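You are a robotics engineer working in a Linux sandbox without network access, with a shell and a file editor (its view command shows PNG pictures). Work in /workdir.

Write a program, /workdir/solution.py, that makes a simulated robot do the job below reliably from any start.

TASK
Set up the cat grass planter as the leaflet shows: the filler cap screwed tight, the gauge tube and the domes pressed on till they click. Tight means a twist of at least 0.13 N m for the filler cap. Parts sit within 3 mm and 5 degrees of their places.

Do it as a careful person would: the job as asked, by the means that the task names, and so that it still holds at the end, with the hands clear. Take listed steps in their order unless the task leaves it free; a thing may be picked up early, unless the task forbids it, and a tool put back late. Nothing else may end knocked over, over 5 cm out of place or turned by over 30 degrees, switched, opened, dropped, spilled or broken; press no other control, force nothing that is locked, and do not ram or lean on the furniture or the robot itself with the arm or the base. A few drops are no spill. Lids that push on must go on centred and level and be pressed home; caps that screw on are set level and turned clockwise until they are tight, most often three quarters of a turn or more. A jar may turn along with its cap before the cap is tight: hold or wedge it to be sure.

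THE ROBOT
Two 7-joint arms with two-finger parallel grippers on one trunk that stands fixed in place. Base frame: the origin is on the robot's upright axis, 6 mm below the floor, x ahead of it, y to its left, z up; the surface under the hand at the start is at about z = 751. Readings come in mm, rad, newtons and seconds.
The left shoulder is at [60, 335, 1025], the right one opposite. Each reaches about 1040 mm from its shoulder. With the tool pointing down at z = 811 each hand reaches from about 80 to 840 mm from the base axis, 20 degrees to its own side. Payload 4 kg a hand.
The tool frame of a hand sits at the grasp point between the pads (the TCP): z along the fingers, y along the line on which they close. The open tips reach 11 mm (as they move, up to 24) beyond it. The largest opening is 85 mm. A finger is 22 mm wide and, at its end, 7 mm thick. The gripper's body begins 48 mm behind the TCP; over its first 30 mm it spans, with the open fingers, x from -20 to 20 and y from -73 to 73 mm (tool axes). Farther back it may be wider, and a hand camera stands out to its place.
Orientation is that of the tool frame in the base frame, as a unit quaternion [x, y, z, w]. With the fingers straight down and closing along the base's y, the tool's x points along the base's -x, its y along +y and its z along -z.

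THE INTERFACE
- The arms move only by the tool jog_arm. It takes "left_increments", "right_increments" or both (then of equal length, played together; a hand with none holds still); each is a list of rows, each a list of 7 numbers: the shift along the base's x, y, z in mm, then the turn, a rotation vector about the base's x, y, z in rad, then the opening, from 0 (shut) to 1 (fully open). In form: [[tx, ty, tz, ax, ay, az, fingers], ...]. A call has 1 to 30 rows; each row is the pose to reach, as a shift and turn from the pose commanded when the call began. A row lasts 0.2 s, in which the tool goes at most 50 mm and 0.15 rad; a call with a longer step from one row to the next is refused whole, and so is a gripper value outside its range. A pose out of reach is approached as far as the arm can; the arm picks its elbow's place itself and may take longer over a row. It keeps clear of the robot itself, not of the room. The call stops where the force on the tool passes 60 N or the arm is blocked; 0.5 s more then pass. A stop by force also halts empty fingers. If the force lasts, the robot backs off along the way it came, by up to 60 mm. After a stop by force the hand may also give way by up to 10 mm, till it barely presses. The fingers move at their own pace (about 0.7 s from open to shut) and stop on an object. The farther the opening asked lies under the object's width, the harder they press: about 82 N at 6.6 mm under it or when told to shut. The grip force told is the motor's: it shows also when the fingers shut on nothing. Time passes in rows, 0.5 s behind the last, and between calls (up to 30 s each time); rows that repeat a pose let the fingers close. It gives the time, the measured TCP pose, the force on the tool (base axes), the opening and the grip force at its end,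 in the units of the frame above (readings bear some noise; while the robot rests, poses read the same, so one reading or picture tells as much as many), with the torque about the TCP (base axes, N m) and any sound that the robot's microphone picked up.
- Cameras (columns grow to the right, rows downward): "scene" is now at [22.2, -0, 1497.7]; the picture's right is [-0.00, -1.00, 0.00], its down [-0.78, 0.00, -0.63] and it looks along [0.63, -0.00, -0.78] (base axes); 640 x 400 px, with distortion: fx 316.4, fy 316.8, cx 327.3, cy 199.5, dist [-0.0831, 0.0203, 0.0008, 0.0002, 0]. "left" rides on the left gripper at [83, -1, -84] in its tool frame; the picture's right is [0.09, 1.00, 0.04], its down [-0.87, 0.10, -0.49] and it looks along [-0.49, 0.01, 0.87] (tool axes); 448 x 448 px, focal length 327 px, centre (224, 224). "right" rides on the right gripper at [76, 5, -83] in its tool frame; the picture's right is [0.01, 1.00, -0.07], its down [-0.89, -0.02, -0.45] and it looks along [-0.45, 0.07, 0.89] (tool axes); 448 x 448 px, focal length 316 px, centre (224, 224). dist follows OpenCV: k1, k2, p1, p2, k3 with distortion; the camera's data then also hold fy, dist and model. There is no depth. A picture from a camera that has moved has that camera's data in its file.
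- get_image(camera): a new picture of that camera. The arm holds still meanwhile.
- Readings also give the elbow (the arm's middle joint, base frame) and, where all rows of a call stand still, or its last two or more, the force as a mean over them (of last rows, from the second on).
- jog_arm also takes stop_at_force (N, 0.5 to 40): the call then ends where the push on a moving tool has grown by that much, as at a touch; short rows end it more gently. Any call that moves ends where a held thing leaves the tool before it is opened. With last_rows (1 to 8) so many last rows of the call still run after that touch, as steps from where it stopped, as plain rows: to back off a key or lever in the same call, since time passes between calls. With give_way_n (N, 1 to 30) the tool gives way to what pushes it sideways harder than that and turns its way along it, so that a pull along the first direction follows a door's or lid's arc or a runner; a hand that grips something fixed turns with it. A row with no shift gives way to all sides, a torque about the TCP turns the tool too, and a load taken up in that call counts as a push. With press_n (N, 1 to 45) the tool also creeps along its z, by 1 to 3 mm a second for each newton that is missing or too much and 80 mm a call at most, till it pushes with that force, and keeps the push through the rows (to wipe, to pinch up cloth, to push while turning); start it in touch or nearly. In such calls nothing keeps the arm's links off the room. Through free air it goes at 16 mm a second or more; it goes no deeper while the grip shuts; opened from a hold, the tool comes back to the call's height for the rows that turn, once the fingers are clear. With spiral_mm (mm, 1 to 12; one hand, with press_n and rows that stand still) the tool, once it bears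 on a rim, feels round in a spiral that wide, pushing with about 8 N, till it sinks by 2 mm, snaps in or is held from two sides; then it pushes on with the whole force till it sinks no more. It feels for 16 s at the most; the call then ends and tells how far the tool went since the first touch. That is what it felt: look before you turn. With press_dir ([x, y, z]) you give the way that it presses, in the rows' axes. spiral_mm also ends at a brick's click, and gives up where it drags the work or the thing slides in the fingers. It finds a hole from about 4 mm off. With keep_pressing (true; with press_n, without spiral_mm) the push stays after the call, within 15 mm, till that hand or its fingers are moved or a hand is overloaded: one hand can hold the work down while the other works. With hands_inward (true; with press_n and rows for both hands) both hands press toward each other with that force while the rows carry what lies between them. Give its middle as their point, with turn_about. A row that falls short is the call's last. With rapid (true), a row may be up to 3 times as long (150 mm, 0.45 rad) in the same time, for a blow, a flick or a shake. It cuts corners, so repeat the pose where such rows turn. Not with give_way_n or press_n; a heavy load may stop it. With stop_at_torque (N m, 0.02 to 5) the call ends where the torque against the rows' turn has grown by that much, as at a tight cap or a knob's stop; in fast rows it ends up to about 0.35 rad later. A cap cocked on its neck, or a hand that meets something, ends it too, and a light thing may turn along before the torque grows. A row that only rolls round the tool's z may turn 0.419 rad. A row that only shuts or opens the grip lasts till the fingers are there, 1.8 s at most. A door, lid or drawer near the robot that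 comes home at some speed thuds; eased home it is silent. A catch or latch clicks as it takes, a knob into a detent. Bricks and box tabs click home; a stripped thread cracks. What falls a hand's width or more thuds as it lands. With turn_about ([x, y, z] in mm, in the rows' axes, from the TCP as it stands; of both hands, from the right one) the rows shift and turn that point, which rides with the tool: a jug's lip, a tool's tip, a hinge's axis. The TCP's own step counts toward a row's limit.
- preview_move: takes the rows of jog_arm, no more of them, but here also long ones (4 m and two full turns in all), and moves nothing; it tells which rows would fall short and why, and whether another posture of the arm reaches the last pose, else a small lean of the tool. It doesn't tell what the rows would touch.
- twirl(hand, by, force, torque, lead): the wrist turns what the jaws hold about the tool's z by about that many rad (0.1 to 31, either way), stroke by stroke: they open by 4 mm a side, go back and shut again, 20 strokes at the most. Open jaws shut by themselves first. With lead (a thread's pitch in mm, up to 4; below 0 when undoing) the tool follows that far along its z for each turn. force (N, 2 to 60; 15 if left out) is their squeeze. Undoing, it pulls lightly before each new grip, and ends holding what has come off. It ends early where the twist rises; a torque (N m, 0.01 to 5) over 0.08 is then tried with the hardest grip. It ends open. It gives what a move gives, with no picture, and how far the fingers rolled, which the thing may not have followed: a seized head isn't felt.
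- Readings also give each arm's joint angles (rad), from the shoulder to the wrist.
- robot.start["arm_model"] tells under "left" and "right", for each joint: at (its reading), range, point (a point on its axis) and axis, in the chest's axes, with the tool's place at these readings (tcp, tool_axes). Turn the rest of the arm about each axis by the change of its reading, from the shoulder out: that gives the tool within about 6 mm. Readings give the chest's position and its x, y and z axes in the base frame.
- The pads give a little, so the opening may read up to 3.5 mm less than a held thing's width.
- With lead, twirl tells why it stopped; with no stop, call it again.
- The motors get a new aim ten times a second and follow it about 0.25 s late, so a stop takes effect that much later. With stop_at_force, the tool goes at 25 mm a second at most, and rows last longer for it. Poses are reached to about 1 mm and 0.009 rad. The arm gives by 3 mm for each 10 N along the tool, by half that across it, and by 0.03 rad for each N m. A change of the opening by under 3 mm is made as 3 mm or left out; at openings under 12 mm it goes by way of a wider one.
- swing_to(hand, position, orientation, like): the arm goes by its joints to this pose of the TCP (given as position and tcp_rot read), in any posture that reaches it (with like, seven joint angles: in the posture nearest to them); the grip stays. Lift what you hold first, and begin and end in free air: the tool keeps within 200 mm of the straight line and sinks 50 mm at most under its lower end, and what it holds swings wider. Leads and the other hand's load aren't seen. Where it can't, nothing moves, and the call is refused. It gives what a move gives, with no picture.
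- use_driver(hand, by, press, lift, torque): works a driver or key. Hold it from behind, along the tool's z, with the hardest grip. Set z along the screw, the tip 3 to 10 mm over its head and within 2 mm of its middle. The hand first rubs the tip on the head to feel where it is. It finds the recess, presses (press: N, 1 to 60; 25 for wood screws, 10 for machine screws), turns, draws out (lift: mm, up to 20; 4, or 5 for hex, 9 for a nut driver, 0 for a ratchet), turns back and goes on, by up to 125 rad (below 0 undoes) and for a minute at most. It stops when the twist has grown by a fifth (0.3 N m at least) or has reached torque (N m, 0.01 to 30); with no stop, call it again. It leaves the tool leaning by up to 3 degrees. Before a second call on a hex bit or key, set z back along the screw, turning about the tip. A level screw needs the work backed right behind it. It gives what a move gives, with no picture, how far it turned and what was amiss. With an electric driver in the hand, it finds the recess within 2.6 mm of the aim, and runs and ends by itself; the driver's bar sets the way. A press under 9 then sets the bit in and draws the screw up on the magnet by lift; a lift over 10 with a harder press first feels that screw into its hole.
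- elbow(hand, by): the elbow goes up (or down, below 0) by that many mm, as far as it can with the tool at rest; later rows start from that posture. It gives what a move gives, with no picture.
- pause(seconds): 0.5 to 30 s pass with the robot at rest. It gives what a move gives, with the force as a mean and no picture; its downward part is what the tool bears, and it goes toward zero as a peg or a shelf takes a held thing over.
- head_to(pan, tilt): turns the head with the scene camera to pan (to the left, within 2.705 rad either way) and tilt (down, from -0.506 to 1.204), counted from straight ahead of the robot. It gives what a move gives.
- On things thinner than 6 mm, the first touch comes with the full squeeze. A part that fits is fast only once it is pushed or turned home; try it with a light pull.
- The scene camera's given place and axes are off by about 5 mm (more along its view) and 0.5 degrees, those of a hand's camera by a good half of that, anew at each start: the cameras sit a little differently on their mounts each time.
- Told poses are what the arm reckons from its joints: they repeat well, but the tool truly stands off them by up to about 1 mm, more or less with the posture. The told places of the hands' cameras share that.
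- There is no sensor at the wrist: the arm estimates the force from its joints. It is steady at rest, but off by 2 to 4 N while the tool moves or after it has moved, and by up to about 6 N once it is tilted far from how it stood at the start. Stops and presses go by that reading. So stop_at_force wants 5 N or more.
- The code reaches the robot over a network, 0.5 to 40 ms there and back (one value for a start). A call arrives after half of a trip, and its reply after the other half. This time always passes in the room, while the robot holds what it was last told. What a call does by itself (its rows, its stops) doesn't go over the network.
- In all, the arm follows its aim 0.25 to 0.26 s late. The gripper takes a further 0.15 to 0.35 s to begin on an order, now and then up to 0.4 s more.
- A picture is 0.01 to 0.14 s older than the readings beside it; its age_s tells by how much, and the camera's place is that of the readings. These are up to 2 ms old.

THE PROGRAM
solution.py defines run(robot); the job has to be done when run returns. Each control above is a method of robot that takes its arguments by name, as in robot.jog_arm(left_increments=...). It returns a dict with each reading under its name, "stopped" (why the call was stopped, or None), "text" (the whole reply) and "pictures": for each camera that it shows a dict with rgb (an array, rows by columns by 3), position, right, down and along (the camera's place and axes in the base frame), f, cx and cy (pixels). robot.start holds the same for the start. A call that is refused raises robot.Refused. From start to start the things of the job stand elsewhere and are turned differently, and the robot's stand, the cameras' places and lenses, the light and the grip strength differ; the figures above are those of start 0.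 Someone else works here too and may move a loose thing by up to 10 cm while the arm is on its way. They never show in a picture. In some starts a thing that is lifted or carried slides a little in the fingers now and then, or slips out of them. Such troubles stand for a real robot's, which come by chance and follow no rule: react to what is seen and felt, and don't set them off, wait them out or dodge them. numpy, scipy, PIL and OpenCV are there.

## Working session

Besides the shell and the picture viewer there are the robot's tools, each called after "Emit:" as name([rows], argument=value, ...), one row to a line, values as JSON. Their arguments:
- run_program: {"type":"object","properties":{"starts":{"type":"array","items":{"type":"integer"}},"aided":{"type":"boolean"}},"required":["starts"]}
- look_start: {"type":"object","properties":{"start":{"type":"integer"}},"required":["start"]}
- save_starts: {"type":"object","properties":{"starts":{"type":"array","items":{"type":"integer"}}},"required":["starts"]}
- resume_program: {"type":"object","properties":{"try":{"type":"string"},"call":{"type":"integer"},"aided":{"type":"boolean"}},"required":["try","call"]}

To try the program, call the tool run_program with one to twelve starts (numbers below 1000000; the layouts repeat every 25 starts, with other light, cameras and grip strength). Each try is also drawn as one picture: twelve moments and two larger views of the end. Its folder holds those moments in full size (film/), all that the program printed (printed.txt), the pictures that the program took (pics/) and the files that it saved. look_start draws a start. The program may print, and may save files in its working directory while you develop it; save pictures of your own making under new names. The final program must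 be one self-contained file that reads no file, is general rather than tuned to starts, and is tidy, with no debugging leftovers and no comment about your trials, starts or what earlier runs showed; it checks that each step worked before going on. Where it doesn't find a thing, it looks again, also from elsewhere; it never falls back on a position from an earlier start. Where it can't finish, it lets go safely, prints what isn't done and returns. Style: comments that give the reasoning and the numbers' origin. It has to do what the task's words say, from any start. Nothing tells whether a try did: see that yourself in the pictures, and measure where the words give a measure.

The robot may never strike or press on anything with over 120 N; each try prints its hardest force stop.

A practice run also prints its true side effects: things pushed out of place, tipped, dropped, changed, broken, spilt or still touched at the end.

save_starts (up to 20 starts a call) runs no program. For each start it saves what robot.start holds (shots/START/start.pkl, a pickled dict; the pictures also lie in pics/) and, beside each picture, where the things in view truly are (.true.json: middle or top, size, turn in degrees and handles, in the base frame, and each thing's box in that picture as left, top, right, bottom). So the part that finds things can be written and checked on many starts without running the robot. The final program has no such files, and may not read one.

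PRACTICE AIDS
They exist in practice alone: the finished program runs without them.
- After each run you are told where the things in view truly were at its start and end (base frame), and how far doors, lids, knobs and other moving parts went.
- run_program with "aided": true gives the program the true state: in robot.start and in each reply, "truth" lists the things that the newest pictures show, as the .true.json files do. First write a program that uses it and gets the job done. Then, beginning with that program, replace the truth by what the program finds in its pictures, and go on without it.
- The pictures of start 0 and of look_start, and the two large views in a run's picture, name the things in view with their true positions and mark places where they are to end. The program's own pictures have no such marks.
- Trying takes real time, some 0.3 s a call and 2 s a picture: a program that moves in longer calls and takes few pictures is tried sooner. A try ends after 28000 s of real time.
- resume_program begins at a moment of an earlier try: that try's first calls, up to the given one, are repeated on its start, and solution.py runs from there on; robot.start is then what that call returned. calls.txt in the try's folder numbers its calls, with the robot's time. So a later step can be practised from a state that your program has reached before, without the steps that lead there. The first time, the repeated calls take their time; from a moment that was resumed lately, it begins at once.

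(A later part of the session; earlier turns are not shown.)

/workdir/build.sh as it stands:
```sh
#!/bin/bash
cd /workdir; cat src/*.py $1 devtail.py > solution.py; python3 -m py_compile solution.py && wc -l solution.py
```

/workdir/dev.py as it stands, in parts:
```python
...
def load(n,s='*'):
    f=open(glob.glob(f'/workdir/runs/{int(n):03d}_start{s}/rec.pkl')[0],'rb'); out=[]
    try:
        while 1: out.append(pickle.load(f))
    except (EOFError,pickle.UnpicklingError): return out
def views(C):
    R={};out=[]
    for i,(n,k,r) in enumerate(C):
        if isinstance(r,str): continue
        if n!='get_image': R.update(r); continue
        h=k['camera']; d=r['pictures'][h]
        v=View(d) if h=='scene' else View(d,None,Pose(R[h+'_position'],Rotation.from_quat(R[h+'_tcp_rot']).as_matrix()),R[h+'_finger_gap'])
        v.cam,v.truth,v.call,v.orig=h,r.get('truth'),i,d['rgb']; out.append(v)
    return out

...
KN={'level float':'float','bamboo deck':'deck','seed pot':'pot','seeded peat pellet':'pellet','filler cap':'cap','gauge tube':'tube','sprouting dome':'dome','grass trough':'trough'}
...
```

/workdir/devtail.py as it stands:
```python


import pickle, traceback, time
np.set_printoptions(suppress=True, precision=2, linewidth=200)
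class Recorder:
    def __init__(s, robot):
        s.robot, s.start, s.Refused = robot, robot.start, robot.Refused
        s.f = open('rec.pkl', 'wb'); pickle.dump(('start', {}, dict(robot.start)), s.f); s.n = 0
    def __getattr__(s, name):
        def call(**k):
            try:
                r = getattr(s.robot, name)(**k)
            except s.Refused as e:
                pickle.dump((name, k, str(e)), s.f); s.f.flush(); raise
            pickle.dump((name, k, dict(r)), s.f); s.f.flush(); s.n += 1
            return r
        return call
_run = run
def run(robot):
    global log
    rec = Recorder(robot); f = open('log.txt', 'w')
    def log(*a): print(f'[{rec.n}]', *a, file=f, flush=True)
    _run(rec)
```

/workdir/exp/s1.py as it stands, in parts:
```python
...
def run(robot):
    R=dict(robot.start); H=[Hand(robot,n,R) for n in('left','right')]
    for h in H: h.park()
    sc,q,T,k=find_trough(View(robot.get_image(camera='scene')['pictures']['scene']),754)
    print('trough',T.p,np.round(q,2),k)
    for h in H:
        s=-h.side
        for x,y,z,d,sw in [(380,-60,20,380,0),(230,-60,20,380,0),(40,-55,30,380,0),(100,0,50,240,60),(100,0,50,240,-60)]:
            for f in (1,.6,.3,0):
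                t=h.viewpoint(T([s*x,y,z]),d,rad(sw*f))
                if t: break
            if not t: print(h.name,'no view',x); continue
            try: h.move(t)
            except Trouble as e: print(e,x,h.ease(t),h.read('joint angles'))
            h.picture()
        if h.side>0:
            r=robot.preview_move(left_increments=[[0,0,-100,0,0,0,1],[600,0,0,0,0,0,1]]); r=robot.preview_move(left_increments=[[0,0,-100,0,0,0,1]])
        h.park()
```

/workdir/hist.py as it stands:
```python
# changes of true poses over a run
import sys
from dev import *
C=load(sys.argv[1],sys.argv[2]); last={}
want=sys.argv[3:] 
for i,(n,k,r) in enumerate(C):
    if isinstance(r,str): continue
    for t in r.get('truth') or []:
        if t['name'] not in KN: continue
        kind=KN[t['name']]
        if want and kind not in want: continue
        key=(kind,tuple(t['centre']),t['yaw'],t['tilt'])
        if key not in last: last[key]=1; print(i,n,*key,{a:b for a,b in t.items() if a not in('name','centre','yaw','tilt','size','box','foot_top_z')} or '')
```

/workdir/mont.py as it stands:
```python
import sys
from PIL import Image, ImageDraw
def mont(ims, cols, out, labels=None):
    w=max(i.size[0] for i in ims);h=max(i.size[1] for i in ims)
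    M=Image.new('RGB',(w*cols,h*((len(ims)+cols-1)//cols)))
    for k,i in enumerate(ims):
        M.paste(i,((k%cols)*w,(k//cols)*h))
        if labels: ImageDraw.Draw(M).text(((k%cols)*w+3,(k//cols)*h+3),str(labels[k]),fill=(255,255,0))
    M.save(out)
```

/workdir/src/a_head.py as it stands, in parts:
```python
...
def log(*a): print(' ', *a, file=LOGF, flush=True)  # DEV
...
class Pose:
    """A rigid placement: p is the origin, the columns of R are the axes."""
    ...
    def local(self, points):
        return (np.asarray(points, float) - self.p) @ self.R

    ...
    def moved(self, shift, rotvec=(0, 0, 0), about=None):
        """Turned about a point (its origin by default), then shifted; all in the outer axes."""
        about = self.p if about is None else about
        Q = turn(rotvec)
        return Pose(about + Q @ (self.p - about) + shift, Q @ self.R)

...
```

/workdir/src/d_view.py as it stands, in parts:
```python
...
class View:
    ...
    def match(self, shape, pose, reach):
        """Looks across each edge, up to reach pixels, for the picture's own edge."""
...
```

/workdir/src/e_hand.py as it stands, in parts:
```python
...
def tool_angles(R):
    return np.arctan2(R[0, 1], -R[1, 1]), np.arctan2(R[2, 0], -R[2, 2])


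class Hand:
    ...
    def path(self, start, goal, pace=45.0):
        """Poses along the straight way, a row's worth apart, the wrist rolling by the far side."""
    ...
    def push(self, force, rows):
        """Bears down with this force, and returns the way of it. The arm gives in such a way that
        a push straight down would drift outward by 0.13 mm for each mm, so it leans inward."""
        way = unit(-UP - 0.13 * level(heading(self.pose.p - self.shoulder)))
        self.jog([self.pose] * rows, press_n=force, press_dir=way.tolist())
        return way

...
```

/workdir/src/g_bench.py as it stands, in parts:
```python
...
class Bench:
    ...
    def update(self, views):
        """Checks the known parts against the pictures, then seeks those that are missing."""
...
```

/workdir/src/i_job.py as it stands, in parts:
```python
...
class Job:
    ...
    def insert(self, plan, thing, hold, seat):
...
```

Emit:
run_program(starts=[200,201,202,203,204,205], aided=true)

```text
start 200: the program ran to its end; ended at 1036 s after 600 calls; force stops 0; side effects: none; picture: runs/018_start200/film.png
truly, at the start (base frame, mm): level float middle [497.0, 163.0, 799.0], turned 62.0 degrees; bamboo deck middle [534.0, 10.0, 774.0], turned -88.0 degrees; seed pot middle [521.0, 217.0, 789.0], turned 97.0 degrees; seeded peat pellet middle [677.0, -172.0, 793.0], turned -107.0 degrees; seed pot middle [678.0, 333.0, 789.0], turned -117.0 degrees; seeded peat pellet middle [658.0, -295.0, 793.0], turned -20.0 degrees; seed pot middle [533.0, 302.0, 789.0], turned -82.0 degrees; seeded peat pellet middle [539.0, -324.0, 793.0], turned -22.0 degrees; filler cap middle [575.0, 328.0, 768.0], turned -110.0 degrees; gauge tube middle [665.0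, -227.0, 772.0], turned 173.0 degrees; sprouting dome middle [711.0, 409.0, 777.0], turned 106.0 degrees; sprouting dome middle [529.0, 426.0, 777.0], turned -38.0 degrees; sprouting dome middle [646.0, -362.0, 777.0], turned 150.0 degrees; grass trough middle [660.0, 32.0, 790.0], turned -92.0 degrees; planter work board middle [660.0, 32.0, 761.0], turned -92.0 degrees
truly, at the end (base frame, mm): level float middle [661.0, -75.0, 807.0], turned 48.0 degrees; bamboo deck middle [666.0, 38.0, 829.0], turned -92.0 degrees; seed pot middle [669.0, 101.0, 823.0], turned 79.0 degrees; seeded peat pellet middle [668.0, 101.0, 831.0], turned -49.0 degrees; seed pot middle [667.0, 38.0, 823.0], turned -149.0 degrees; seeded peat pellet middle [667.0, 39.0, 831.0], turned 81.0 degrees; seed pot middle [664.0, -24.0, 823.0], turned -45.0 degrees; seeded peat pellet middle [664.0, -24.0, 831.0], turned 50.0 degrees; filler cap middle [671.0, 155.0, 842.0], turned -155.0 degrees; sprouting dome middle [669.0, 101.0, 864.0], turned 89.0 degrees; sprouting dome middle [664.0, -24.0, 864.0], turned -162.0 degrees; sprouting dome middle [667.0, 38.0, 864.0], turned 167.0 degrees; tea towel middle [431.0, 818.0, 889.0], its own corners [[269.0, 937.0, 887.0], [270.0, 933.0, 888.0], [277.0, 934.0, 890.0], [282.0, 934.0, 892.0]], 27% lying open
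gauge tube: the right arm fell short
gauge tube: it is nowhere to be seen
gauge tube: it is nowhere to be seen
gauge tube: it is nowhere to be seen
not done: gauge tube
pellet in the orange pot: stopped in row 6 (right hand): the held thing left the tool; the commanded pose is now the measured one
dome on the orange pot: stopped in row 8 (left hand): the held thing left the tool; the commanded pose is now the measured one

start 201: the program ran to its end; ended at 756 s after 408 calls; force stops 0; side effects: none; picture: runs/018_start201/film.png
truly, at the start (base frame, mm): level float middle [508.0, -164.0, 800.0], turned -125.0 degrees; bamboo deck middle [586.0, 47.0, 775.0], turned -112.0 degrees; seed pot middle [678.0, 216.0, 789.0], turned 85.0 degrees; seeded peat pellet middle [693.0, -251.0, 793.0], turned -14.0 degrees; seed pot middle [754.0, 367.0, 789.0], turned -92.0 degrees; seeded peat pellet middle [679.0, -366.0, 793.0], turned -6.0 degrees; seed pot middle [683.0, 297.0, 789.0], turned 108.0 degrees; seeded peat pellet middle [557.0, -267.0, 793.0], turned 39.0 degrees; filler cap middle [592.0, 300.0, 769.0], turned -118.0 degrees; gauge tube middle [554.0, -366.0, 773.0], turned 72.0 degrees; sprouting dome middle [777.0, 278.0, 777.0], turned -4.0 degrees; sprouting dome middle [626.0, 412.0, 777.0], turned 51.0 degrees; sprouting dome middle [480.0, -361.0, 777.0], turned 165.0 degrees; grass trough middle [701.0, 3.0, 791.0], turned -101.0 degrees; planter work board middle [701.0, 3.0, 762.0], turned -101.0 degrees
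truly, at the end (base frame, mm): level float middle [677.0, -102.0, 808.0], turned -81.0 degrees; bamboo deck middle [699.0, 10.0, 830.0], turned -101.0 degrees; seed pot middle [711.0, 70.0, 823.0], turned 86.0 degrees; seeded peat pellet middle [711.0, 69.0, 831.0], turned -5.0 degrees; seed pot middle [699.0, 10.0, 823.0], turned -161.0 degrees; seeded peat pellet middle [699.0, 10.0, 831.0], turned 95.0 degrees; seed pot middle [688.0, -51.0, 823.0], turned -30.0 degrees; seeded peat pellet middle [688.0, -51.0, 831.0], turned 11.0 degrees; filler cap middle [721.0, 125.0, 843.0], turned 168.0 degrees; gauge tube middle [677.0, -102.0, 852.0], turned 78.0 degrees; sprouting dome middle [711.0, 70.0, 864.0], turned 12.0 degrees; sprouting dome middle [688.0, -51.0, 864.0], turned -84.0 degrees; sprouting dome middle [699.0, 10.0, 864.0], turned -74.0 degrees
pellet in the green pot: the fingers closed on nothing

start 202: the program ran to its end; ended at 803 s after 439 calls; force stops 0; side effects: none; picture: runs/018_start202/film.png
truly, at the start (base frame, mm): level float middle [718.0, -228.0, 789.0], turned -103.0 degrees; bamboo deck middle [567.0, 15.0, 764.0], turned 95.0 degrees; seed pot middle [614.0, 228.0, 778.0], turned -112.0 degrees; seeded peat pellet middle [584.0, -175.0, 782.0], turned -72.0 degrees; seed pot middle [707.0, 209.0, 778.0], turned 64.0 degrees; seeded peat pellet middle [603.0, -428.0, 774.0], turned -42.0 degrees; seed pot middle [648.0, 395.0, 778.0], turned -93.0 degrees; seeded peat pellet middle [748.0, -379.0, 782.0], turned -43.0 degrees; filler cap middle [557.0, 211.0, 758.0], turned -163.0 degrees; gauge tube middle [608.0, -364.0, 762.0], turned -171.0 degrees; sprouting dome middle [559.0, 312.0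, 766.0], turned 143.0 degrees; sprouting dome middle [540.0, 404.0, 766.0], turned 39.0 degrees; sprouting dome middle [550.0, -339.0, 766.0], turned -180.0 degrees; grass trough middle [697.0, 2.0, 780.0], turned -89.0 degrees; planter work board middle [697.0, 2.0, 751.0], turned -89.0 degrees
truly, at the end (base frame, mm): level float middle [700.0, -112.0, 797.0], turned -107.0 degrees; bamboo deck middle [697.0, 2.0, 819.0], turned -89.0 degrees; seed pot middle [696.0, 64.0, 812.0], turned -176.0 degrees; seeded peat pellet middle [696.0, 63.0, 820.0], turned -40.0 degrees; seed pot middle [698.0, 2.0, 812.0], turned 75.0 degrees; seeded peat pellet middle [699.0, -62.0, 820.0], turned 58.0 degrees; seed pot middle [699.0, -61.0, 812.0], turned 165.0 degrees; seeded peat pellet middle [698.0, 1.0, 820.0], turned 14.0 degrees; filler cap middle [695.0, 119.0, 832.0], turned -163.0 degrees; gauge tube middle [700.0, -112.0, 841.0], turned 41.0 degrees; sprouting dome middle [696.0, 64.0, 853.0], turned 36.0 degrees; sprouting dome middle [699.0, -61.0, 853.0], turned -100.0 degrees; sprouting dome middle [698.0, 2.0, 853.0], turned 149.0 degrees; tea towel middle [421.0, 772.0, 878.0], its own corners [[251.0, 882.0, 876.0], [253.0, 878.0, 878.0], [260.0, 879.0, 879.0], [265.0, 879.0, 881.0]], 27% lying open; ironing board middle [321.0, 768.0, 434.0], turned 1.0 degrees
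pellet in the green pot: the fingers closed on nothing
pellet in the orange pot: the fingers closed on nothing

start 203: the program crashed; ended at 894 s after 485 calls; force stops 0; side effects: kit planter dome on the floor; picture: runs/018_start203/film.png
truly, at the start (base frame, mm): level float middle [596.0, -46.0, 800.0], turned -9.0 degrees; bamboo deck middle [611.0, 158.0, 775.0], turned 93.0 degrees; seed pot middle [772.0, 391.0, 789.0], turned 13.0 degrees; seeded peat pellet middle [562.0, 502.0, 793.0], turned 145.0 degrees; seed pot middle [609.0, -284.0, 789.0], turned -91.0 degrees; seeded peat pellet middle [730.0, -258.0, 793.0], turned -68.0 degrees; seed pot middle [634.0, 407.0, 789.0], turned -107.0 degrees; seeded peat pellet middle [659.0, -268.0, 793.0], turned -17.0 degrees; filler cap middle [678.0, 470.0, 769.0], turned -178.0 degrees; gauge tube middle [654.0, -204.0, 773.0], turned 22.0 degrees; sprouting dome middle [684.0, 520.0, 777.0], turned -111.0 degrees; sprouting dome middle [745.0, 470.0, 777.0], turned 153.0 degrees; sprouting dome middle [819.0, -152.0, 777.0], turned 51.0 degrees; grass trough middle [753.0, 131.0, 791.0], turned -87.0 degrees; planter work board middle [753.0, 131.0, 762.0], turned -87.0 degrees
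truly, at the end (base frame, mm): level float middle [756.0, 7.0, 808.0], turned -42.0 degrees; bamboo deck middle [754.0, 122.0, 830.0], turned -89.0 degrees; seed pot middle [754.0, 183.0, 824.0], turned 57.0 degrees; seeded peat pellet middle [966.0, 73.0, 765.0], turned -173.0 degrees; seed pot middle [754.0, 123.0, 823.0], turned -123.0 degrees; seeded peat pellet middle [834.0, 78.0, 773.0], turned 29.0 degrees; seed pot middle [756.0, 60.0, 823.0], turned -100.0 degrees; seeded peat pellet middle [754.0, 122.0, 831.0], turned 56.0 degrees; filler cap middle [751.0, 239.0, 843.0], turned 120.0 degrees; gauge tube middle [757.0, 8.0, 852.0], turned -164.0 degrees; sprouting dome middle [752.0, 182.0, 865.0], turned -69.0 degrees; sprouting dome middle [754.0, 123.0, 864.0], turned 64.0 degrees; sprouting dome middle [1081.0, 682.0, 774.0], turned 8.0 degrees; grass trough middle [754.0, 121.0, 791.0], turned -89.0 degrees; planter work board middle [753.0, 131.0, 762.0], turned -87.0 degrees; planter leaflet middle [1073.0, 67.0, 884.0], turned -89.0 degrees
pellet in the green pot: stopped in row 3 (right hand): the arm was blocked; the commanded pose is now the measured one
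pellet in the orange pot: no hand can get at it
pellet in the orange pot: no hand can get at it
pellet in the orange pot: no hand can get at it
pellet in the orange pot: no hand can get at it
not done: pellet in the orange pot
dome on the orange pot: the left arm fell short
Traceback (most recent call last):
  File "solution.py", line 1349, in install
    self.insert(plan, thing, hold, seat)
    ~~~~~~~~~~~^^^^^^^^^^^^^^^^^^^^^^^^^
  File "solution.py", line 1246, in insert
    view, hold = self.carry(hand, thing, hold, plan.place)
                 ~~~~~~~~~~^^^^^^^^^^^^^^^^^^^^^^^^^^^^^^^
  File "solution.py", line 1223, in carry
    self.travel(hand, self.planner.above(place, thing, hold).moved(aside), thing, hold)
    ~~~~~~~~~~~^^^^^^^^^^^^^^^^^^^^^^^^^^^^^^^^^^^^^^^^^^^^^^^^^^^^^^^^^^^^^^^^^^^^^^^^
  File "solution.py", line 1136, in travel
    self.rise(hand, thing, hold)
    ~~~~~~~~~^^^^^^^^^^^^^^^^^^^
  File "solution.py", line 1147, in rise
    hand.move(Pose(clear.p, tool_axes(*tool_angles(clear.R))), pace=20)
    ~~~~~~~~~^^^^^^^^^^^^^^^^^^^^^^^^^^^^^^^^^^^^^^^^^^^^^^^^^^^^^^^^^^
  File "solution.py", line 502, in move
    raise Trouble(f"the {self.name} arm fell short")
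<run_path>.Trouble: the left arm fell short

During handling of the above exception, another exception occurred:

Traceback (most recent call last):
  File "solution.py", line 1392, in run
    _run(rec)
    ~~~~^^^^^
  File "solution.py", line 1366, in run
    if not job.install(seat):
           ~~~~~~~~~~~^^^^^^
  File "solution.py", line 1357, in install
    self.recover()
    ~~~~~~~~~~~~^^
  File "solution.py", line 1340, in recover
    self.rise(hand)
    ~~~~~~~~~^^^^^^
  File "solution.py", line 1147, in rise
    hand.move(Pose(clear.p, tool_axes(*tool_angles(clear.R))), pace=20)
    ~~~~~~~~~^^^^^^^^^^^^^^^^^^^^^^^^^^^^^^^^^^^^^^^^^^^^^^^^^^^^^^^^^^
  File "solution.py", line 502, in move
    raise Trouble(f"the {self.name} arm fell short")
<run_path>.Trouble: the left arm fell short

start 204: the program ran to its end; ended at 649 s after 382 calls; force stops 0; side effects: none; picture: runs/018_start204/film.png
truly, at the start (base frame, mm): level float middle [610.0, 7.0, 803.0], turned -35.0 degrees; bamboo deck middle [545.0, 130.0, 778.0], turned 90.0 degrees; seed pot middle [661.0, 469.0, 792.0], turned -140.0 degrees; seeded peat pellet middle [734.0, -108.0, 796.0], turned 39.0 degrees; seed pot middle [754.0, 472.0, 792.0], turned -70.0 degrees; seeded peat pellet middle [723.0, -173.0, 796.0], turned 88.0 degrees; seed pot middle [710.0, 539.0, 792.0], turned 161.0 degrees; seeded peat pellet middle [625.0, -256.0, 796.0], turned 119.0 degrees; filler cap middle [584.0, 373.0, 772.0], turned -139.0 degrees; gauge tube middle [627.0, -171.0, 776.0], turned -159.0 degrees; sprouting dome middle [582.0, 425.0, 780.0], turned 110.0 degrees; sprouting dome middle [577.0, 531.0, 780.0], turned -68.0 degrees; sprouting dome middle [559.0,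 -226.0, 780.0], turned -59.0 degrees; grass trough middle [700.0, 144.0, 794.0], turned -92.0 degrees; planter work board middle [700.0, 144.0, 765.0], turned -92.0 degrees
truly, at the end (base frame, mm): level float middle [696.0, 30.0, 811.0], turned -36.0 degrees; bamboo deck middle [702.0, 145.0, 833.0], turned -93.0 degrees; seed pot middle [705.0, 207.0, 826.0], turned 161.0 degrees; seeded peat pellet middle [704.0, 207.0, 834.0], turned 85.0 degrees; seed pot middle [702.0, 145.0, 826.0], turned -145.0 degrees; seeded peat pellet middle [701.0, 145.0, 834.0], turned 133.0 degrees; seed pot middle [699.0, 83.0, 826.0], turned 86.0 degrees; seeded peat pellet middle [699.0, 84.0, 834.0], turned -165.0 degrees; filler cap middle [708.0, 261.0, 846.0], turned 147.0 degrees; gauge tube middle [627.0, -170.0, 776.0], turned 111.0 degrees; sprouting dome middle [699.0, 83.0, 867.0], turned 95.0 degrees; sprouting dome middle [702.0, 145.0, 867.0], turned -98.0 degrees; sprouting dome middle [705.0, 207.0, 867.0], turned -43.0 degrees
gauge tube: no hand can get at it
gauge tube: no hand can get at it
gauge tube: no hand can get at it
gauge tube: no hand can get at it
not done: gauge tube
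pellet in the orange pot: the fingers closed on nothing

start 205: the program ran to its end; ended at 801 s after 472 calls; force stops 0; side effects: kit planter gauge on the floor; picture: runs/018_start205/film.png
truly, at the start (base frame, mm): level float middle [573.0, -47.0, 796.0], turned -79.0 degrees; bamboo deck middle [607.0, 168.0, 771.0], turned 94.0 degrees; seed pot middle [702.0, 499.0, 785.0], turned -136.0 degrees; seeded peat pellet middle [722.0, -41.0, 789.0], turned 165.0 degrees; seed pot middle [744.0, 444.0, 785.0], turned -63.0 degrees; seeded peat pellet middle [732.0, -180.0, 789.0], turned -50.0 degrees; seed pot middle [585.0, 376.0, 785.0], turned -135.0 degrees; seeded peat pellet middle [710.0, -129.0, 789.0], turned -128.0 degrees; filler cap middle [564.0, 428.0, 765.0], turned 43.0 degrees; gauge tube middle [572.0, -228.0, 769.0], turned 102.0 degrees; sprouting dome middle [618.0, 537.0, 773.0], turned -43.0 degrees; sprouting dome middle [534.0, 515.0, 773.0], turned -108.0 degrees; sprouting dome middle [619.0, -162.0, 773.0], turned 82.0 degrees; grass trough middle [716.0, 166.0, 787.0], turned -87.0 degrees; planter work board middle [716.0, 166.0, 758.0], turned -87.0 degrees
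truly, at the end (base frame, mm): level float middle [723.0, 52.0, 804.0], turned -109.0 degrees; bamboo deck middle [717.0, 166.0, 826.0], turned -87.0 degrees; seed pot middle [714.0, 229.0, 819.0], turned 179.0 degrees; seeded peat pellet middle [713.0, 229.0, 827.0], turned 166.0 degrees; seed pot middle [718.0, 166.0, 819.0], turned -117.0 degrees; seeded peat pellet middle [720.0, 104.0, 827.0], turned -10.0 degrees; seed pot middle [721.0, 104.0, 819.0], turned -139.0 degrees; seeded peat pellet middle [718.0, 165.0, 827.0], turned -33.0 degrees; filler cap middle [711.0, 283.0, 839.0], turned 118.0 degrees; gauge tube middle [288.0, -255.0, 16.0], turned 40.0 degrees; sprouting dome middle [718.0, 166.0, 861.0], turned -77.0 degrees; sprouting dome middle [721.0, 104.0, 861.0], turned -93.0 degrees; sprouting dome middle [714.0, 229.0, 861.0], turned 97.0 degrees
gauge tube: it is nowhere to be seen
gauge tube: it is nowhere to be seen
gauge tube: it is nowhere to be seen
gauge tube: it is nowhere to be seen
not done: gauge tube
```

```bash
cd /workdir && cat > tl.py <<'E'
# timeline: python3 tl.py N S from to [kinds]: calls, tool pose, log lines, truth changes
import sys
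from dev import *
n,s,a,b=sys.argv[1],sys.argv[2],int(sys.argv[3]),int(sys.argv[4]); want=sys.argv[5:]
C=load(n,s); L={}
for l in open(glob.glob(f'runs/{int(n):03d}_start{s}/log.txt')[0]):
    m=re.match(r'\[(\d+)\] (.*)',l)
    if m: L.setdefault(int(m[1]),[]).append(re.sub(' +',' ',m[2]))
seen=[]
for i,(nm,k,r) in enumerate(C[:b+1]):
    ev=[]
    for t in ([] if isinstance(r,str) else r.get('truth') or []):
        if t['name'] not in KN: continue
        key=(KN[t['name']],np.array(t['centre']),t['tilt'])
        if not any(o[0]==key[0] and np.abs(o[1]-key[1]).max()<=1 and abs(o[2]-key[2])<=1 for o in seen):
            seen.append(key)
            if not want or key[0] in want: ev.append(f"{key[0]}{key[1].astype(int).tolist()}t{t['tilt']}".replace(' ',''))
    if i<a: continue
    h=k.get('hand') or k.get('camera') or ('left' if 'left_increments' in k else 'right')
    o=f"{i} {nm[:3]} {h[0]}"
    if nm!='get_image' and not isinstance(r,str):
        R=Rotation.from_quat(r[h+'_tcp_rot']).as_matrix()
        o+=f" {np.round(r[h+'_position']).astype(int).tolist()} {np.degrees(tool_angles(R)).round().astype(int).tolist()}".replace(', ',',')+f" g{r[h+'_finger_gap']:.0f}"+(' STOP' if r['stopped'] else '')+''.join(' '+x[:7] for x in k if 'incr' not in x and nm=='jog_arm' and x!='press_dir')
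    print(o,*ev,*['| '+x for x in L.get(i,[])])
E
for s in 200 203 204 205; do echo $s; grep == runs/018_start$s/log.txt | tr '\n' ' ' | sed 's/\[[0-9]*\] ==//g'; echo; done; python3 tl.py 18 205 125 175
```

```text
200
 float 24  deck 42  filler cap 63  gauge tube 169  yellow pot 357  green pot 374  orange pot 392  pellet in the yellow pot 410  pellet in the green pot 428  pellet in the orange pot 441  dome on the yellow pot 471  dome on the green pot 495  dome on the orange pot 533 
203
 float 24  deck 42  filler cap 60  gauge tube 135  yellow pot 198  green pot 213  orange pot 248  pellet in the yellow pot 284  pellet in the green pot 318  pellet in the orange pot 348  dome on the yellow pot 362  dome on the green pot 397  dome on the orange pot 441 
204
 float 24  deck 40  filler cap 57  gauge tube 170  yellow pot 178  green pot 192  orange pot 210  pellet in the yellow pot 224  pellet in the green pot 243  pellet in the orange pot 258  dome on the yellow pot 287  dome on the green pot 327  dome on the orange pot 350 
205
 float 24  deck 45  filler cap 60  gauge tube 130  yellow pot 268  green pot 287  orange pot 307  pellet in the yellow pot 328  pellet in the green pot 344  pellet in the orange pot 362  dome on the yellow pot 377  dome on the green pot 406  dome on the orange pot 447 
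125 jog l [710,281,858] [63,1] g32
126 jog l [710,281,858] [62,1] g32
127 jog l [710,281,858] [61,1] g32 | stroke 732 [0.15 0.3 0.55 0.51] [-0.6 -0.6 10.9] 32.0 31.6 [ 0.6 0.2 -1. ]
128 jog l [710,281,858] [61,0] g32 press_n
129 jog l [709,281,857] [60,0] g44
130 jog l [710,282,893] [60,0] g44 | == gauge tube 130
131 swi l [400,430,1080] [0,11] g44
132 jog r [574,-244,895] [-78,-30] g62
133 get r | found pot [583.75 464.25 776.1 ] lean 81 q 0.65 hue 29 | found dome [537.85 479.33 779.87] lean 86 q 0.47 hue 0 | looked False [0. 0. 0.]
134 jog r [518,-239,955] [12,15] g85
135 get r
136 jog r [564,-282,994] [81,15] g85
137 get r
138 jog r [601,-155,1035] [18,15] g85
139 get r
140 jog r [607,-320,1034] [2,15] g85
141 get r
142 swi r [400,-430,1080] [0,12] g85
143 jog l [591,84,1034] [-25,15] g85
144 get l
145 swi l [399,431,1080] [0,12] g85
146 jog r [776,-149,1025] [14,22] g85
147 get r
148 jog r [784,-310,1026] [2,22] g85
149 get r
150 swi r [400,-430,1080] [0,11] g85
151 jog l [767,101,1026] [-19,22] g85
152 get l
153 jog l [575,268,1034] [-7,15] g85
154 get l | found pot [585.12 375.3 785.45] lean 0 q 0.91 hue 29 | found dome [535.29 514.28 773.45] lean 0 q 0.68 hue 0
155 jog l [786,277,1034] [-4,15] g85
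156 get l
157 jog l [565,449,1035] [13,15] g85
158 get l
159 jog l [774,463,1034] [10,15] g85
160 get l
161 jog l [561,614,1034] [29,15] g85
162 get l
163 jog l [737,618,1026] [23,22] g85
164 get l
165 jog l [737,618,1026] [23,22] g85
166 jog r [400,-430,1080] [0,11] g85
167 swi l [400,430,1081] [0,12] g85
168 jog r [518,-239,955] [12,15] g85
169 get r
170 jog r [564,-283,995] [82,15] g85
171 get r
172 jog r [600,-155,1034] [19,15] g85
173 get r
174 jog r [607,-320,1034] [1,15] g85
175 get r
```

```bash
cd /workdir && python3 hist.py 18 205 tube; grep tube runs/018_start205/log.txt; for s in 200 201 202 203 204 205; do echo $s; grep -E "screw|stroke" runs/018_start$s/log.txt | sed 's/  */ /g' | awk 'NR==1 || $3>560'; done
```

```text
0 start tube (572.0, -228.0, 769.0) 102.0 90 
34 jog_arm tube (569.0, -229.0, 769.0) -168.0 90 
35 jog_arm tube (308.0, -237.0, 16.0) -140.0 90 
36 jog_arm tube (288.0, -255.0, 16.0) 40.0 90 
[24] found tube [ 571.28 -228.38  768.41] lean 89 q 0.73 hue 0
[130] == gauge tube 130
200
[85] screw left [ 0. 57.99 150. ]
[110] stroke 599 [0.08] [ 1.1 -2.4 11.8] 31.8 37.0 [-0.1 -0.5 -1.5]
[120] stroke 729 [0. 0.07 0.13 0.25] [ 0.2 -0.2 12.1] 31.4 37.0 [-0.1 0.2 -2.5]
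[130] stroke 740 [0.22 0.22 0.24 0.05] [-1.7 2. 11.8] 31.4 37.5 [ 0.6 -0.3 -1.4]
[140] stroke 750 [0.09 0.04 0.21 0.22] [ 0.5 -0.3 10.9] 31.4 37.1 [-0.2 0.1 -1.5]
[154] stroke 753 [-0.18 -0.02 0. 0.06] [-2.9 1. 11.4] 31.8 38.3 [ 0.3 -0.2 -0.8]
[166] stroke 759 [-0.16 0.05 0.04 0.44] [ 0.2 1.1 11.1] 31.8 38.3 [ 0.5 -0.1 -0.8]
201
[78] screw left [10. 26.88 90. ]
[127] stroke 629 [0.02] [-2.6 -0.6 13.4] 31.6 31.2 [ 1.7 4.7 -1.3]
[139] stroke 720 [0.37 0.46 0.45 0.43] [ 1. -0.4 12. ] 31.6 30.5 [ 1.8 5.1 -1.5]
202
[78] screw left [ 0. 56.2 150. ]
[106] stroke 600 [0.03] [ 0.6 1. 11.2] 31.7 20.0 [-0.2 -0.6 -1.7]
[116] stroke 729 [0.38 0.36 0.44 0.4 ] [-0.1 -0.2 10.8] 32.0 22.5 [ 0.6 0.2 -2.7]
203
[76] screw left [ 10. 52.79 120. ]
[110] stroke 600 [0.] [-2.4 -0.9 12.7] 31.6 24.5 [ 1. 4.5 -1.4]
[122] stroke 722 [0.14 0.09 0.11 0.03] [ 1.8 1. 11.8] 31.3 24.6 [ 0.6 5.8 -1.2]
[132] stroke 731 [0.22 0.56 0.71 0.66] [ 0.9 -1.7 9.8] 31.3 22.6 [ 1.3 0.9 -0.6]
204
[78] screw left [ 0. 68.51 150. ]
[106] stroke 599 [-0.05] [ 2.1 -2.2 11.8] 31.2 28.2 [ 0. 0.4 -1.5]
[120] stroke 722 [-0.03 0.09 0.12 0.06] [-1.5 -0.1 13.1] 31.5 35.5 [ 0.2 0.1 -1.2]
[130] stroke 726 [-0.14 0. 0.13 0.47] [-2.4 -1. 13.4] 31.5 30.0 [ 0.5 0.2 -0.3]
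[144] stroke 729 [-0.09 0.03 0.05 0.19] [-2.1 0.6 13.3] 31.5 30.1 [ 1. 0. -0.4]
[154] stroke 732 [0.05 0.13 0.21 0.58] [-4. -0.7 13.3] 31.5 29.8 [ 1.5 0.5 -0.4]
[167] stroke 734 [-0.12 0.01 0.13 0.63] [-2.2 -0.4 12.6] 31.5 30.3 [ 1.3 0.1 -0.4]
205
[81] screw left [ 0. 70.24 150. ]
[106] stroke 599 [0.11] [-2. -0.3 12.3] 31.5 25.0 [ 0.4 1.7 -1.2]
[116] stroke 723 [-0.08 0.07 0.15 0.23] [-0.4 -1.3 11.4] 31.5 27.5 [ 0.7 0.5 -2. ]
[127] stroke 732 [0.15 0.3 0.55 0.51] [-0.6 -0.6 10.9] 32.0 31.6 [ 0.6 0.2 -1. ]
```

```bash
cd /workdir && python3 tl.py 18 205 24 37; python3 - <<'E'
import sys; sys.path.insert(0,'/workdir')
from dev import *
C=load(18,205)
for i in range(0,37):
    r=C[i][2]; t=[t for t in r['truth'] if t['name']=='gauge tube']
    print(i,r.get('clock'),[(x['centre'],x['yaw']) for x in t],end='; ') if i>20 else 0
E
echo; python3 hist.py 18 200 cap trough | awk '$1>105 && $1<170' | cut -c1-60 | tr '\n' ';' | sed 's/jog_arm//g; s/\.0//g'
```

```text
24 get r | calibrated right [-1.46 0.63 -1.97] [-0.22 -0.13 -0.02] [714.49 166.16 756. ] [0.75 0.8 0.88 0.96 0.84 0.95 0.93 0.89 0.93 0.84] | found deck [606.77 166.57 771.14] lean 0 q 0.92 hue 0 | found pot [702.37 498.62 785.42] lean 0 q 0.96 hue 53 | found pot [584.68 375.38 785.54] lean 0 q 0.95 hue 30 | found pot [744.05 443.49 785.54] lean 0 q 0.91 hue 125 | found cap [564.48 427.34 764.93] lean 0 q 0.95 hue 0 | found float [571.9 -46.07 795.95] lean 0 q 0.86 hue 0 | found pellet [ 731.37 -179.74 788.64] lean 0 q 0.94 hue 0 | found pellet [720.85 -40.85 789.01] lean 0 q 0.92 hue 0 | found pellet [ 708.93 -128.31 788.73] lean 0 q 0.88 hue 0 | found tube [ 571.28 -228.38 768.41] lean 89 q 0.73 hue 0 | found dome [617.95 536.12 773.45] lean 0 q 0.71 hue 0 | found dome [ 617.93 -160.88 773.48] lean 0 q 0.69 hue 0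 | found dome [534.74 514.62 773.36] lean 0 q 0.64 hue 0 | == float 24
25 swi r [400,-430,1080] [0,11] g85
26 jog l [566,-47,882] [0,20] g48
27 get l | looked True [ 0.73 -0.39 0.02] | plan left 0.4 True [ 0. 20.] 28.0 [-30. 20.02] at [572.63 -46.45 795.97] lean 0
28 jog l [566,-46,883] [0,20] g28
29 jog l [566,-46,883] [0,20] g28
30 jog l [566,-47,882] [0,20] g28
31 jog l [566,-46,883] [0,20] g28
32 jog l [566,-47,882] [0,20] g28
33 jog l [566,-47,844] [0,20] g28 stop_at | down [-0.43 -0.34 0.04]
34 jog l [566,-47,844] [0,20] g12 tube[569,-229,769]t90 | grip 11.5 29.9
35 jog l [566,-47,944] [0,20] g12 float[572,-47,896]t1 tube[308,-237,16]t90 |  reply: None thud
36 jog l [716,56,944] [-30,20] g12 float[722,53,896]t0 tube[288,-255,16]t90
37 get l | hold [ 0. -0.] 0.1 q 0.71 | hold [-0.64 0.63] 0.3 q 0.68 | base [ 0.59 -0.97 0.02] 0.05 q 0.83
21 42.6 [([572.0, -228.0, 769.0], 102.0)]; 22 None [([572.0, -228.0, 769.0], 102.0)]; 23 46.9 [([572.0, -228.0, 769.0], 102.0)]; 24 None [([572.0, -228.0, 769.0], 102.0)]; 25 56.5 [([572.0, -228.0, 769.0], 102.0)]; 26 60.0 [([572.0, -228.0, 769.0], 102.0)]; 27 None [([572.0, -228.0, 769.0], 102.0)]; 28 61.5 [([572.0, -228.0, 769.0], 102.0)]; 29 62.4 [([572.0, -228.0, 769.0], 102.0)]; 30 63.3 [([572.0, -228.0, 769.0], 102.0)]; 31 64.2 [([572.0, -228.0, 769.0], 102.0)]; 32 65.2 [([572.0, -228.0, 769.0], 102.0)]; 33 67.7 [([572.0, -228.0, 769.0], 102.0)]; 34 69.2 [([569.0, -229.0, 769.0], -168.0)]; 35 71.1 [([308.0, -237.0, 16.0], -140.0)]; 36 73.2 [([288.0, -255.0, 16.0], 40.0)]; 
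110  cap (665, 150, 843) -35 0 ;111  cap (664, 150, 844) -35 0 ;112  cap (664, 150, 843) -35 0 ;114  cap (665, 150, 843) -36 0 ;116  cap (665, 150, 842) -155 0 ;121  cap (665, 150, 843) -155 0 ;124  cap (664, 150, 842) -155 0 ;148  cap (664, 150, 843) -155 0 ;150  cap (664, 150, 843) -154 0 ;151  cap (664, 150, 842) -154 0 ;152  cap (665, 150, 842) -154 0 ;162  cap (665, 150, 843) -154 0 ;166  cap (666, 150, 842) -155 0 ;
```

```bash
cd /workdir && python3 - <<'E'
import sys; sys.path.insert(0,'/workdir')
from dev import *
C=load(18,205)
for i in [0,1,2,4,10,19]+list(range(25,35)):
    r=C[i][2]; t=[t for t in r['truth'] if t['name']=='gauge tube']
    print(i,r.get('clock'),[(x['centre'],x['yaw'],x['foot_top_z']) for x in t])
E
cat > moved.py <<'E'
# unexplained moves of things (no hand near), and slides in the fingers
import sys
from dev import *
for d in sorted(glob.glob(f'runs/{int(sys.argv[1]):03d}_start*')):
    s=d.split('start')[1]
    if sys.argv[2:] and s not in sys.argv[2:]: continue
    C=load(sys.argv[1],s); prev=None; print('--',s)
    known=[]
    for i,(nm,k,r) in enumerate(C):
        if isinstance(r,str) or nm=='get_image': continue
        H={h:Pose(r[h+'_position'],Rotation.from_quat(r[h+'_tcp_rot']).as_matrix()) for h in('left','right')}
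        T=[t for t in r['truth'] if t['name'] in KN]
        for t in T:
            c=np.array(t['centre']); same=[o for o in known if o['name']==t['name']]
            n=3 if KN[t['name']] in('pot','pellet','dome') else 1
            free=[o for o in same if not any(u is not t and u['name']==t['name'] and np.linalg.norm(o['c']-u['centre'])<np.linalg.norm(o['c']-c) and np.linalg.norm(o['c']-u['centre'])<12 for u in T)]
            h=min(H,key=lambda h:np.linalg.norm(H[h].p-c)); loc=H[h].local(c); held=np.linalg.norm(loc)<60 and r[h+'_gripper_force']>4 and r[h+'_finger_gap']>5 and abs(loc[1])<3
            o=min(free,key=lambda o:np.linalg.norm(o['c']-c)*(1 if o['loc'] is None else .02)+(o['loc'] is not None)*3,default=None)
            if o is None or (len(same)<n and np.linalg.norm(o['c']-c)>12 and o['loc'] is None): known.append(dict(name=t['name'],c=c,loc=None,i=i,tilt=t['tilt'])); continue
            if held and o['loc'] is not None:
                if np.linalg.norm(loc-o['loc'])>2.2 or abs(t['tilt']-o['tilt'])>2 and abs(t['tilt']-o['tilt'])<20: print(i,'slide',KN[t['name']],(loc-o['loc']).round(1),o['tilt'],t['tilt'],list(k)[1:])
            elif np.linalg.norm(c-o['c'])>5 and not(np.linalg.norm(c-o['c'])<12 and c[2]>795): print(f"{o['i']}-{i}",'LOST' if o['loc'] is not None else 'moved',KN[t['name']],o['c'],c,o['tilt'],t['tilt'],'hand',h[0],np.linalg.norm(loc).round())
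            o.update(c=c,loc=loc if held else None,i=i,tilt=t['tilt'])
E
python3 moved.py 18 | sed 's/  */ /g; s/\. / /g; s/\.\]/]/g'
```

```text
0 0.0 [([572.0, -228.0, 769.0], 102.0, [756.0, 782.0])]
1 7.3 [([572.0, -228.0, 769.0], 102.0, [756.0, 782.0])]
2 14.2 [([572.0, -228.0, 769.0], 102.0, [756.0, 782.0])]
4 20.3 [([572.0, -228.0, 769.0], 102.0, [756.0, 782.0])]
10 26.3 [([572.0, -228.0, 769.0], 102.0, [756.0, 782.0])]
19 40.0 [([572.0, -228.0, 769.0], 102.0, [756.0, 782.0])]
25 56.5 [([572.0, -228.0, 769.0], 102.0, [756.0, 782.0])]
26 60.0 [([572.0, -228.0, 769.0], 102.0, [756.0, 782.0])]
27 None [([572.0, -228.0, 769.0], 102.0, [756.0, 782.0])]
28 61.5 [([572.0, -228.0, 769.0], 102.0, [756.0, 782.0])]
29 62.4 [([572.0, -228.0, 769.0], 102.0, [756.0, 782.0])]
30 63.3 [([572.0, -228.0, 769.0], 102.0, [756.0, 782.0])]
31 64.2 [([572.0, -228.0, 769.0], 102.0, [756.0, 782.0])]
32 65.2 [([572.0, -228.0, 769.0], 102.0, [756.0, 782.0])]
33 67.7 [([572.0, -228.0, 769.0], 102.0, [756.0, 782.0])]
34 69.2 [([569.0, -229.0, 769.0], -168.0, [753.0, 784.0])]
-- 200
266-267 moved tube [656 -73 865] [655 -51 780] 162 90 hand r 138.0
364 slide pot [-0.4 0.4 2.1] 1 2 []
448-449 LOST pellet [ 539 -324 924] [ 566 -254 793] 1 0 hand r 182.0
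541-542 LOST dome [527 426 777] [545 457 775] 0 17 hand l 151.0
554 slide dome [0.5 0.3 0.1] 17 1 []
588 slide pellet [ 0.8 -1.3 -3.4] 1 1 ['press_n', 'press_dir', 'spiral_mm']
587-588 moved tube [655 -49 780] [660 -43 780] 90 90 hand l 102.0
588 slide dome [ 0.5 -0.2 -0.4] 4 1 ['press_n', 'press_dir', 'spiral_mm']
587-588 moved trough [661 35 790] [666 39 790] 0 0 hand l 110.0
-- 201
369-370 moved dome [627 411 777] [627 420 777] 0 0 hand l 379.0
369-370 moved trough [703 3 791] [698 9 791] 0 0 hand r 90.0
-- 202
241-242 LOST pellet [ 584 -175 913] [696 64 913] 1 1 hand l 49.0
242-244 moved pellet [696 64 913] [698 62 887] 1 2 hand l 49.0
248-249 moved pellet [699 63 887] [699 64 820] 2 1 hand l 49.0
269-270 LOST pellet [ 748 -379 782] [ 748 -379 914] 1 1 hand r 49.0
270-271 moved pellet [ 748 -379 914] [699 2 913] 1 1 hand r 49.0
271-273 moved pellet [699 2 913] [700 2 888] 1 2 hand r 48.0
277-278 moved pellet [700 4 886] [699 3 821] 2 3 hand r 48.0
300-301 LOST pellet [ 603 -429 914] [699 -59 913] 0 1 hand r 48.0
301-303 moved pellet [699 -59 913] [703 -58 887] 1 2 hand r 48.0
306-307 moved pellet [702 -58 887] [701 -59 821] 2 3 hand r 47.0
-- 203
226 slide pot [-0.4 0.2 0.1] 0 10 []
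231 slide pot [-0.1 -0.2 0.1] 10 0 []
233 slide pot [-0.4 -0.5 0.6] 0 10 []
240 slide pot [-0.4 -0.4 0.2] 10 1 []
242 slide pot [ 0.5 0.4 -0.9] 1 10 []
244-245 LOST pot [756 128 861] [749 182 823] 10 0 hand l 60.0
244-245 moved trough [753 131 791] [752 121 791] 0 0 hand l 67.0
316 slide pellet [ 1.7 0.7 -1.3] 1 0 ['press_n', 'press_dir', 'spiral_mm']
317-319 moved pellet [747 192 886] [754 158 865] 1 88 hand l 496.0
326-328 LOST pellet [753 130 923] [757 162 865] 0 91 hand r 102.0
330 slide pellet [ 6.9 -0.6 -7 ] 2 4 []
331-332 LOST pellet [756 131 912] [931 94 772] 3 95 hand r 253.0
326-332 moved pellet [754 158 865] [833 78 773] 88 89 hand r 197.0
332-333 moved pellet [931 94 772] [966 73 765] 95 87 hand r 324.0
379 slide dome [ 0.3 -0.1 0 ] 0 3 ['stop_at_force']
429 slide deck [ 0.9 -0.9 -2.9] 0 0 ['press_n', 'press_dir', 'spiral_mm']
429 slide pellet [ 0.3 -0.2 -3.2] 0 0 ['press_n', 'press_dir', 'spiral_mm']
479-480 LOST dome [ 752 71 1008] [649 251 782] 3 90 hand l 316.0
480-481 moved dome [649 251 782] [643 405 782] 90 90 hand l 425.0
481-482 moved dome [643 405 782] [639 530 782] 90 90 hand l 529.0
482-483 moved dome [639 530 782] [775 637 774] 90 90 hand l 618.0
483-484 moved dome [775 637 774] [938 661 774] 90 90 hand l 669.0
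484-485 moved dome [938 661 774] [1078 682 774] 90 90 hand l 739.0
-- 204
64-65 moved dome [582 425 780] [598 450 780] 0 0 hand l 82.0
250-251 LOST pellet [ 724 -172 796] [ 724 -172 920] 1 1 hand r 48.0
251-252 moved pellet [ 724 -172 920] [702 144 919] 1 0 hand r 49.0
252-254 moved pellet [702 144 919] [701 145 897] 0 0 hand r 49.0
254-255 moved pellet [701 145 897] [702 145 834] 0 0 hand r 49.0
-- 205
34-35 moved tube [ 569 -229 769] [ 308 -237 16] 90 90 hand l 982.0
35-36 moved tube [ 308 -237 16] [ 288 -255 16] 90 90 hand l 1068.0
```

```bash
cd /workdir
cat > exp/c1.py <<'E'


def run(robot):
    for k in range(12):
        r = robot.pause(seconds=20)
        r = robot.get_image(camera='scene') if k in (3, 11) else r
        print([t['centre'] for t in r['truth'] if t['name'] == 'gauge tube'], end='')
E
./build.sh exp/c1.py; python3 tl.py 18 200 169 268 tube | grep -v "^[0-9]* get . *$" | cut -c1-330 | awk 'NR<12 || /\|/ || NR>88'
```

```text
1399 solution.py
169 jog l [664,150,895] [52,0] g44 | == gauge tube 169
170 swi l [400,430,1080] [0,11] g44
171 jog r [666,-220,894] [-96,0] g63
172 get r | looked True [-0.18 0.76 0.03] | plan right 1.4 False [-95.88 0. ] 41.7 [-0. -0.01] at [ 665.52 -224.64 770.95] lean 90
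173 jog r [666,-219,895] [-96,0] g42
174 jog r [667,-220,894] [-96,0] g42
175 jog r [666,-218,894] [-96,0] g42
176 jog r [665,-219,895] [-96,0] g42
177 jog r [666,-220,894] [-96,0] g42
178 jog r [666,-220,789] [-96,0] g42 stop_at | down [ 0.21 -0.78 -0.06]
179 jog r [666,-220,789] [-96,0] g26 | grip 25.9 19.9
182 get r | hold [-0.98 -0.43] -0.0 q 0.56 | hold [ 0.84 -2.05] -1.4 q 0.63
184 jog r [532,-82,790] [0,0] g26 STOP stop_at tube[539,-83,772]t90 | set down [0.35 0.21 0.69]
189 get l | looked True [ 3.04 -1.8 0.03] | plan left 2.5 False [177.69 -45. ] 41.7 [-90. 45.] at [538.45 -83.66 770.93] lean 90
191 jog l [521,-83,784] [178,-45] g42 stop_at | down [ 1.18 -0.09 0.18]
192 jog l [521,-83,784] [178,-45] g26 | grip 25.5 14.5
195 get l | hold [-0.46 -0.27] 0.0 q 0.54 | hold [ 1.12 -1.23] 2.7 q 0.82
197 jog l [535,-71,796] [-90,42] g25 STOP stop_at tube[536,-81,778]t178 | set down [-0.49 -0.63 3.11]
202 get r | looked False [0. 0. 0.]
206 get r | looked False [0. 0. 0.]
210 get r | looked False [0. 0. 0.]
214 get r | looked False [0. 0. 0.]
218 get r | looked True [-0.55 -1.68 0.04] | plan right 0.4 True [30. 0.] 41.7 [30. -0.02] at [535.19 -81.14 776.68] lean 0
224 jog r [535,-81,801] [30,0] g42 stop_at | down [ 0.02 0.24 -0.99]
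225 jog r [535,-81,801] [30,0] g25 | grip 25.2 16.8
228 get r | hold [-0.58 -0.23] 0.0 q 0.37 | hold [ 0.55 -2.87] 1.4 q 0.84 | base [-0.02 0.49 0.32] -0.19 q 0.95
234 jog r [657,-79,889] [30,-1] g25 STOP stop_at tube[657,-80,866]t179 | inserted [ 1.05 1.07 16.04] [-0.7 -2.7 -0.5]
237 get r | hold [0.39 0.04] 0.0 q 0.91 | hold [ 1.19 -0.77] -1.3 q 0.91 | base [0.37 0.09 0.37] 0.06 q 0.96
243 jog r [656,-80,889] [30,-1] g25 STOP stop_at | inserted [ 0.38 -0.13 16.1 ] [ 1.2 -1.8 0. ]
246 get r | hold [ 0.15 -0.07] 0.0 q 0.85 | hold [ 0.77 -0.72] -0.9 q 0.87 | base [0.26 0.11 0.37] -0.00 q 0.95
249 jog r [656,-80,889] [30,-1] g25 STOP stop_at | inserted [ 0.26 0.44 16.27] [ 0.5 -2.2 0.3]
250 jog r [656,-80,888] [30,-1] g25 press_n spiral_ | spiral [ 0.56 -0.26 15.67]
254 get r | checked [-2.37 -1.22 0.04] q 0.57 | base [ 0.47 -0.91 0.31] -0.05 q 0.95
261 jog l [400,430,1080] [0,11] g44
262 jog r [658,-81,908] [23,0] g10 tube[657,-78,866]t180
263 jog r [656,-81,908] [23,0] g8
264 jog r [656,-81,908] [23,0] g8
265 jog r [657,-81,908] [23,0] g8
266 jog r [657,-81,910] [23,0] g8 tube[656,-73,865]t162
267 jog r [658,-80,915] [23,0] g8 tube[655,-51,780]t90
268 swi r [400,-430,1080] [0,12] g8 tube[654,-53,780]t90
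```

Emit:
run_program(starts=[205], aided=true)

```text
start 205: the program ran to its end; ended at 246 s after 14 calls; force stops 0; side effects: none; picture: runs/019_start205/film.png
truly, at the start (base frame, mm): level float middle [573.0, -47.0, 796.0], turned -79.0 degrees; bamboo deck middle [607.0, 168.0, 771.0], turned 94.0 degrees; seed pot middle [702.0, 499.0, 785.0], turned -136.0 degrees; seeded peat pellet middle [722.0, -41.0, 789.0], turned 165.0 degrees; seed pot middle [744.0, 444.0, 785.0], turned -63.0 degrees; seeded peat pellet middle [732.0, -180.0, 789.0], turned -50.0 degrees; seed pot middle [585.0, 376.0, 785.0], turned -135.0 degrees; seeded peat pellet middle [710.0, -129.0, 789.0], turned -128.0 degrees; filler cap middle [564.0, 428.0, 765.0], turned 43.0 degrees; gauge tube middle [572.0, -228.0, 769.0], turned 102.0 degrees; sprouting dome middle [618.0, 537.0, 773.0], turned -43.0 degrees; sprouting dome middle [534.0, 515.0, 773.0], turned -108.0 degrees; sprouting dome middle [619.0, -162.0, 773.0], turned 82.0 degrees; grass trough middle [716.0, 166.0, 787.0], turned -87.0 degrees; planter work board middle [716.0, 166.0, 758.0], turned -87.0 degrees
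truly, at the end (base frame, mm): level float middle [573.0, -47.0, 796.0], turned -79.0 degrees; bamboo deck middle [607.0, 168.0, 771.0], turned 94.0 degrees; seed pot middle [702.0, 499.0, 785.0], turned -136.0 degrees; seeded peat pellet middle [722.0, -41.0, 789.0], turned 165.0 degrees; seed pot middle [744.0, 444.0, 785.0], turned -63.0 degrees; seeded peat pellet middle [732.0, -180.0, 789.0], turned -50.0 degrees; seed pot middle [585.0, 376.0, 785.0], turned -135.0 degrees; seeded peat pellet middle [710.0, -129.0, 789.0], turned -128.0 degrees; filler cap middle [564.0, 428.0, 765.0], turned 43.0 degrees; gauge tube middle [572.0, -228.0, 769.0], turned 102.0 degrees; sprouting dome middle [618.0, 537.0, 773.0], turned -43.0 degrees; sprouting dome middle [534.0, 515.0, 773.0], turned -108.0 degrees; sprouting dome middle [619.0, -162.0, 773.0], turned 82.0 degrees; grass trough middle [716.0, 166.0, 787.0], turned -87.0 degrees; planter work board middle [716.0, 166.0, 758.0], turned -87.0 degrees
[[572.0, -228.0, 769.0]][[572.0, -228.0, 769.0]][[572.0, -228.0, 769.0]][[572.0, -228.0, 769.0]][[572.0, -228.0, 769.0]][[572.0, -228.0, 769.0]][[572.0, -228.0, 769.0]][[572.0, -228.0, 769.0]][[572.0, -228.0, 769.0]][[572.0, -228.0, 769.0]][[572.0, -228.0, 769.0]][[572.0, -228.0, 769.0]]
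```

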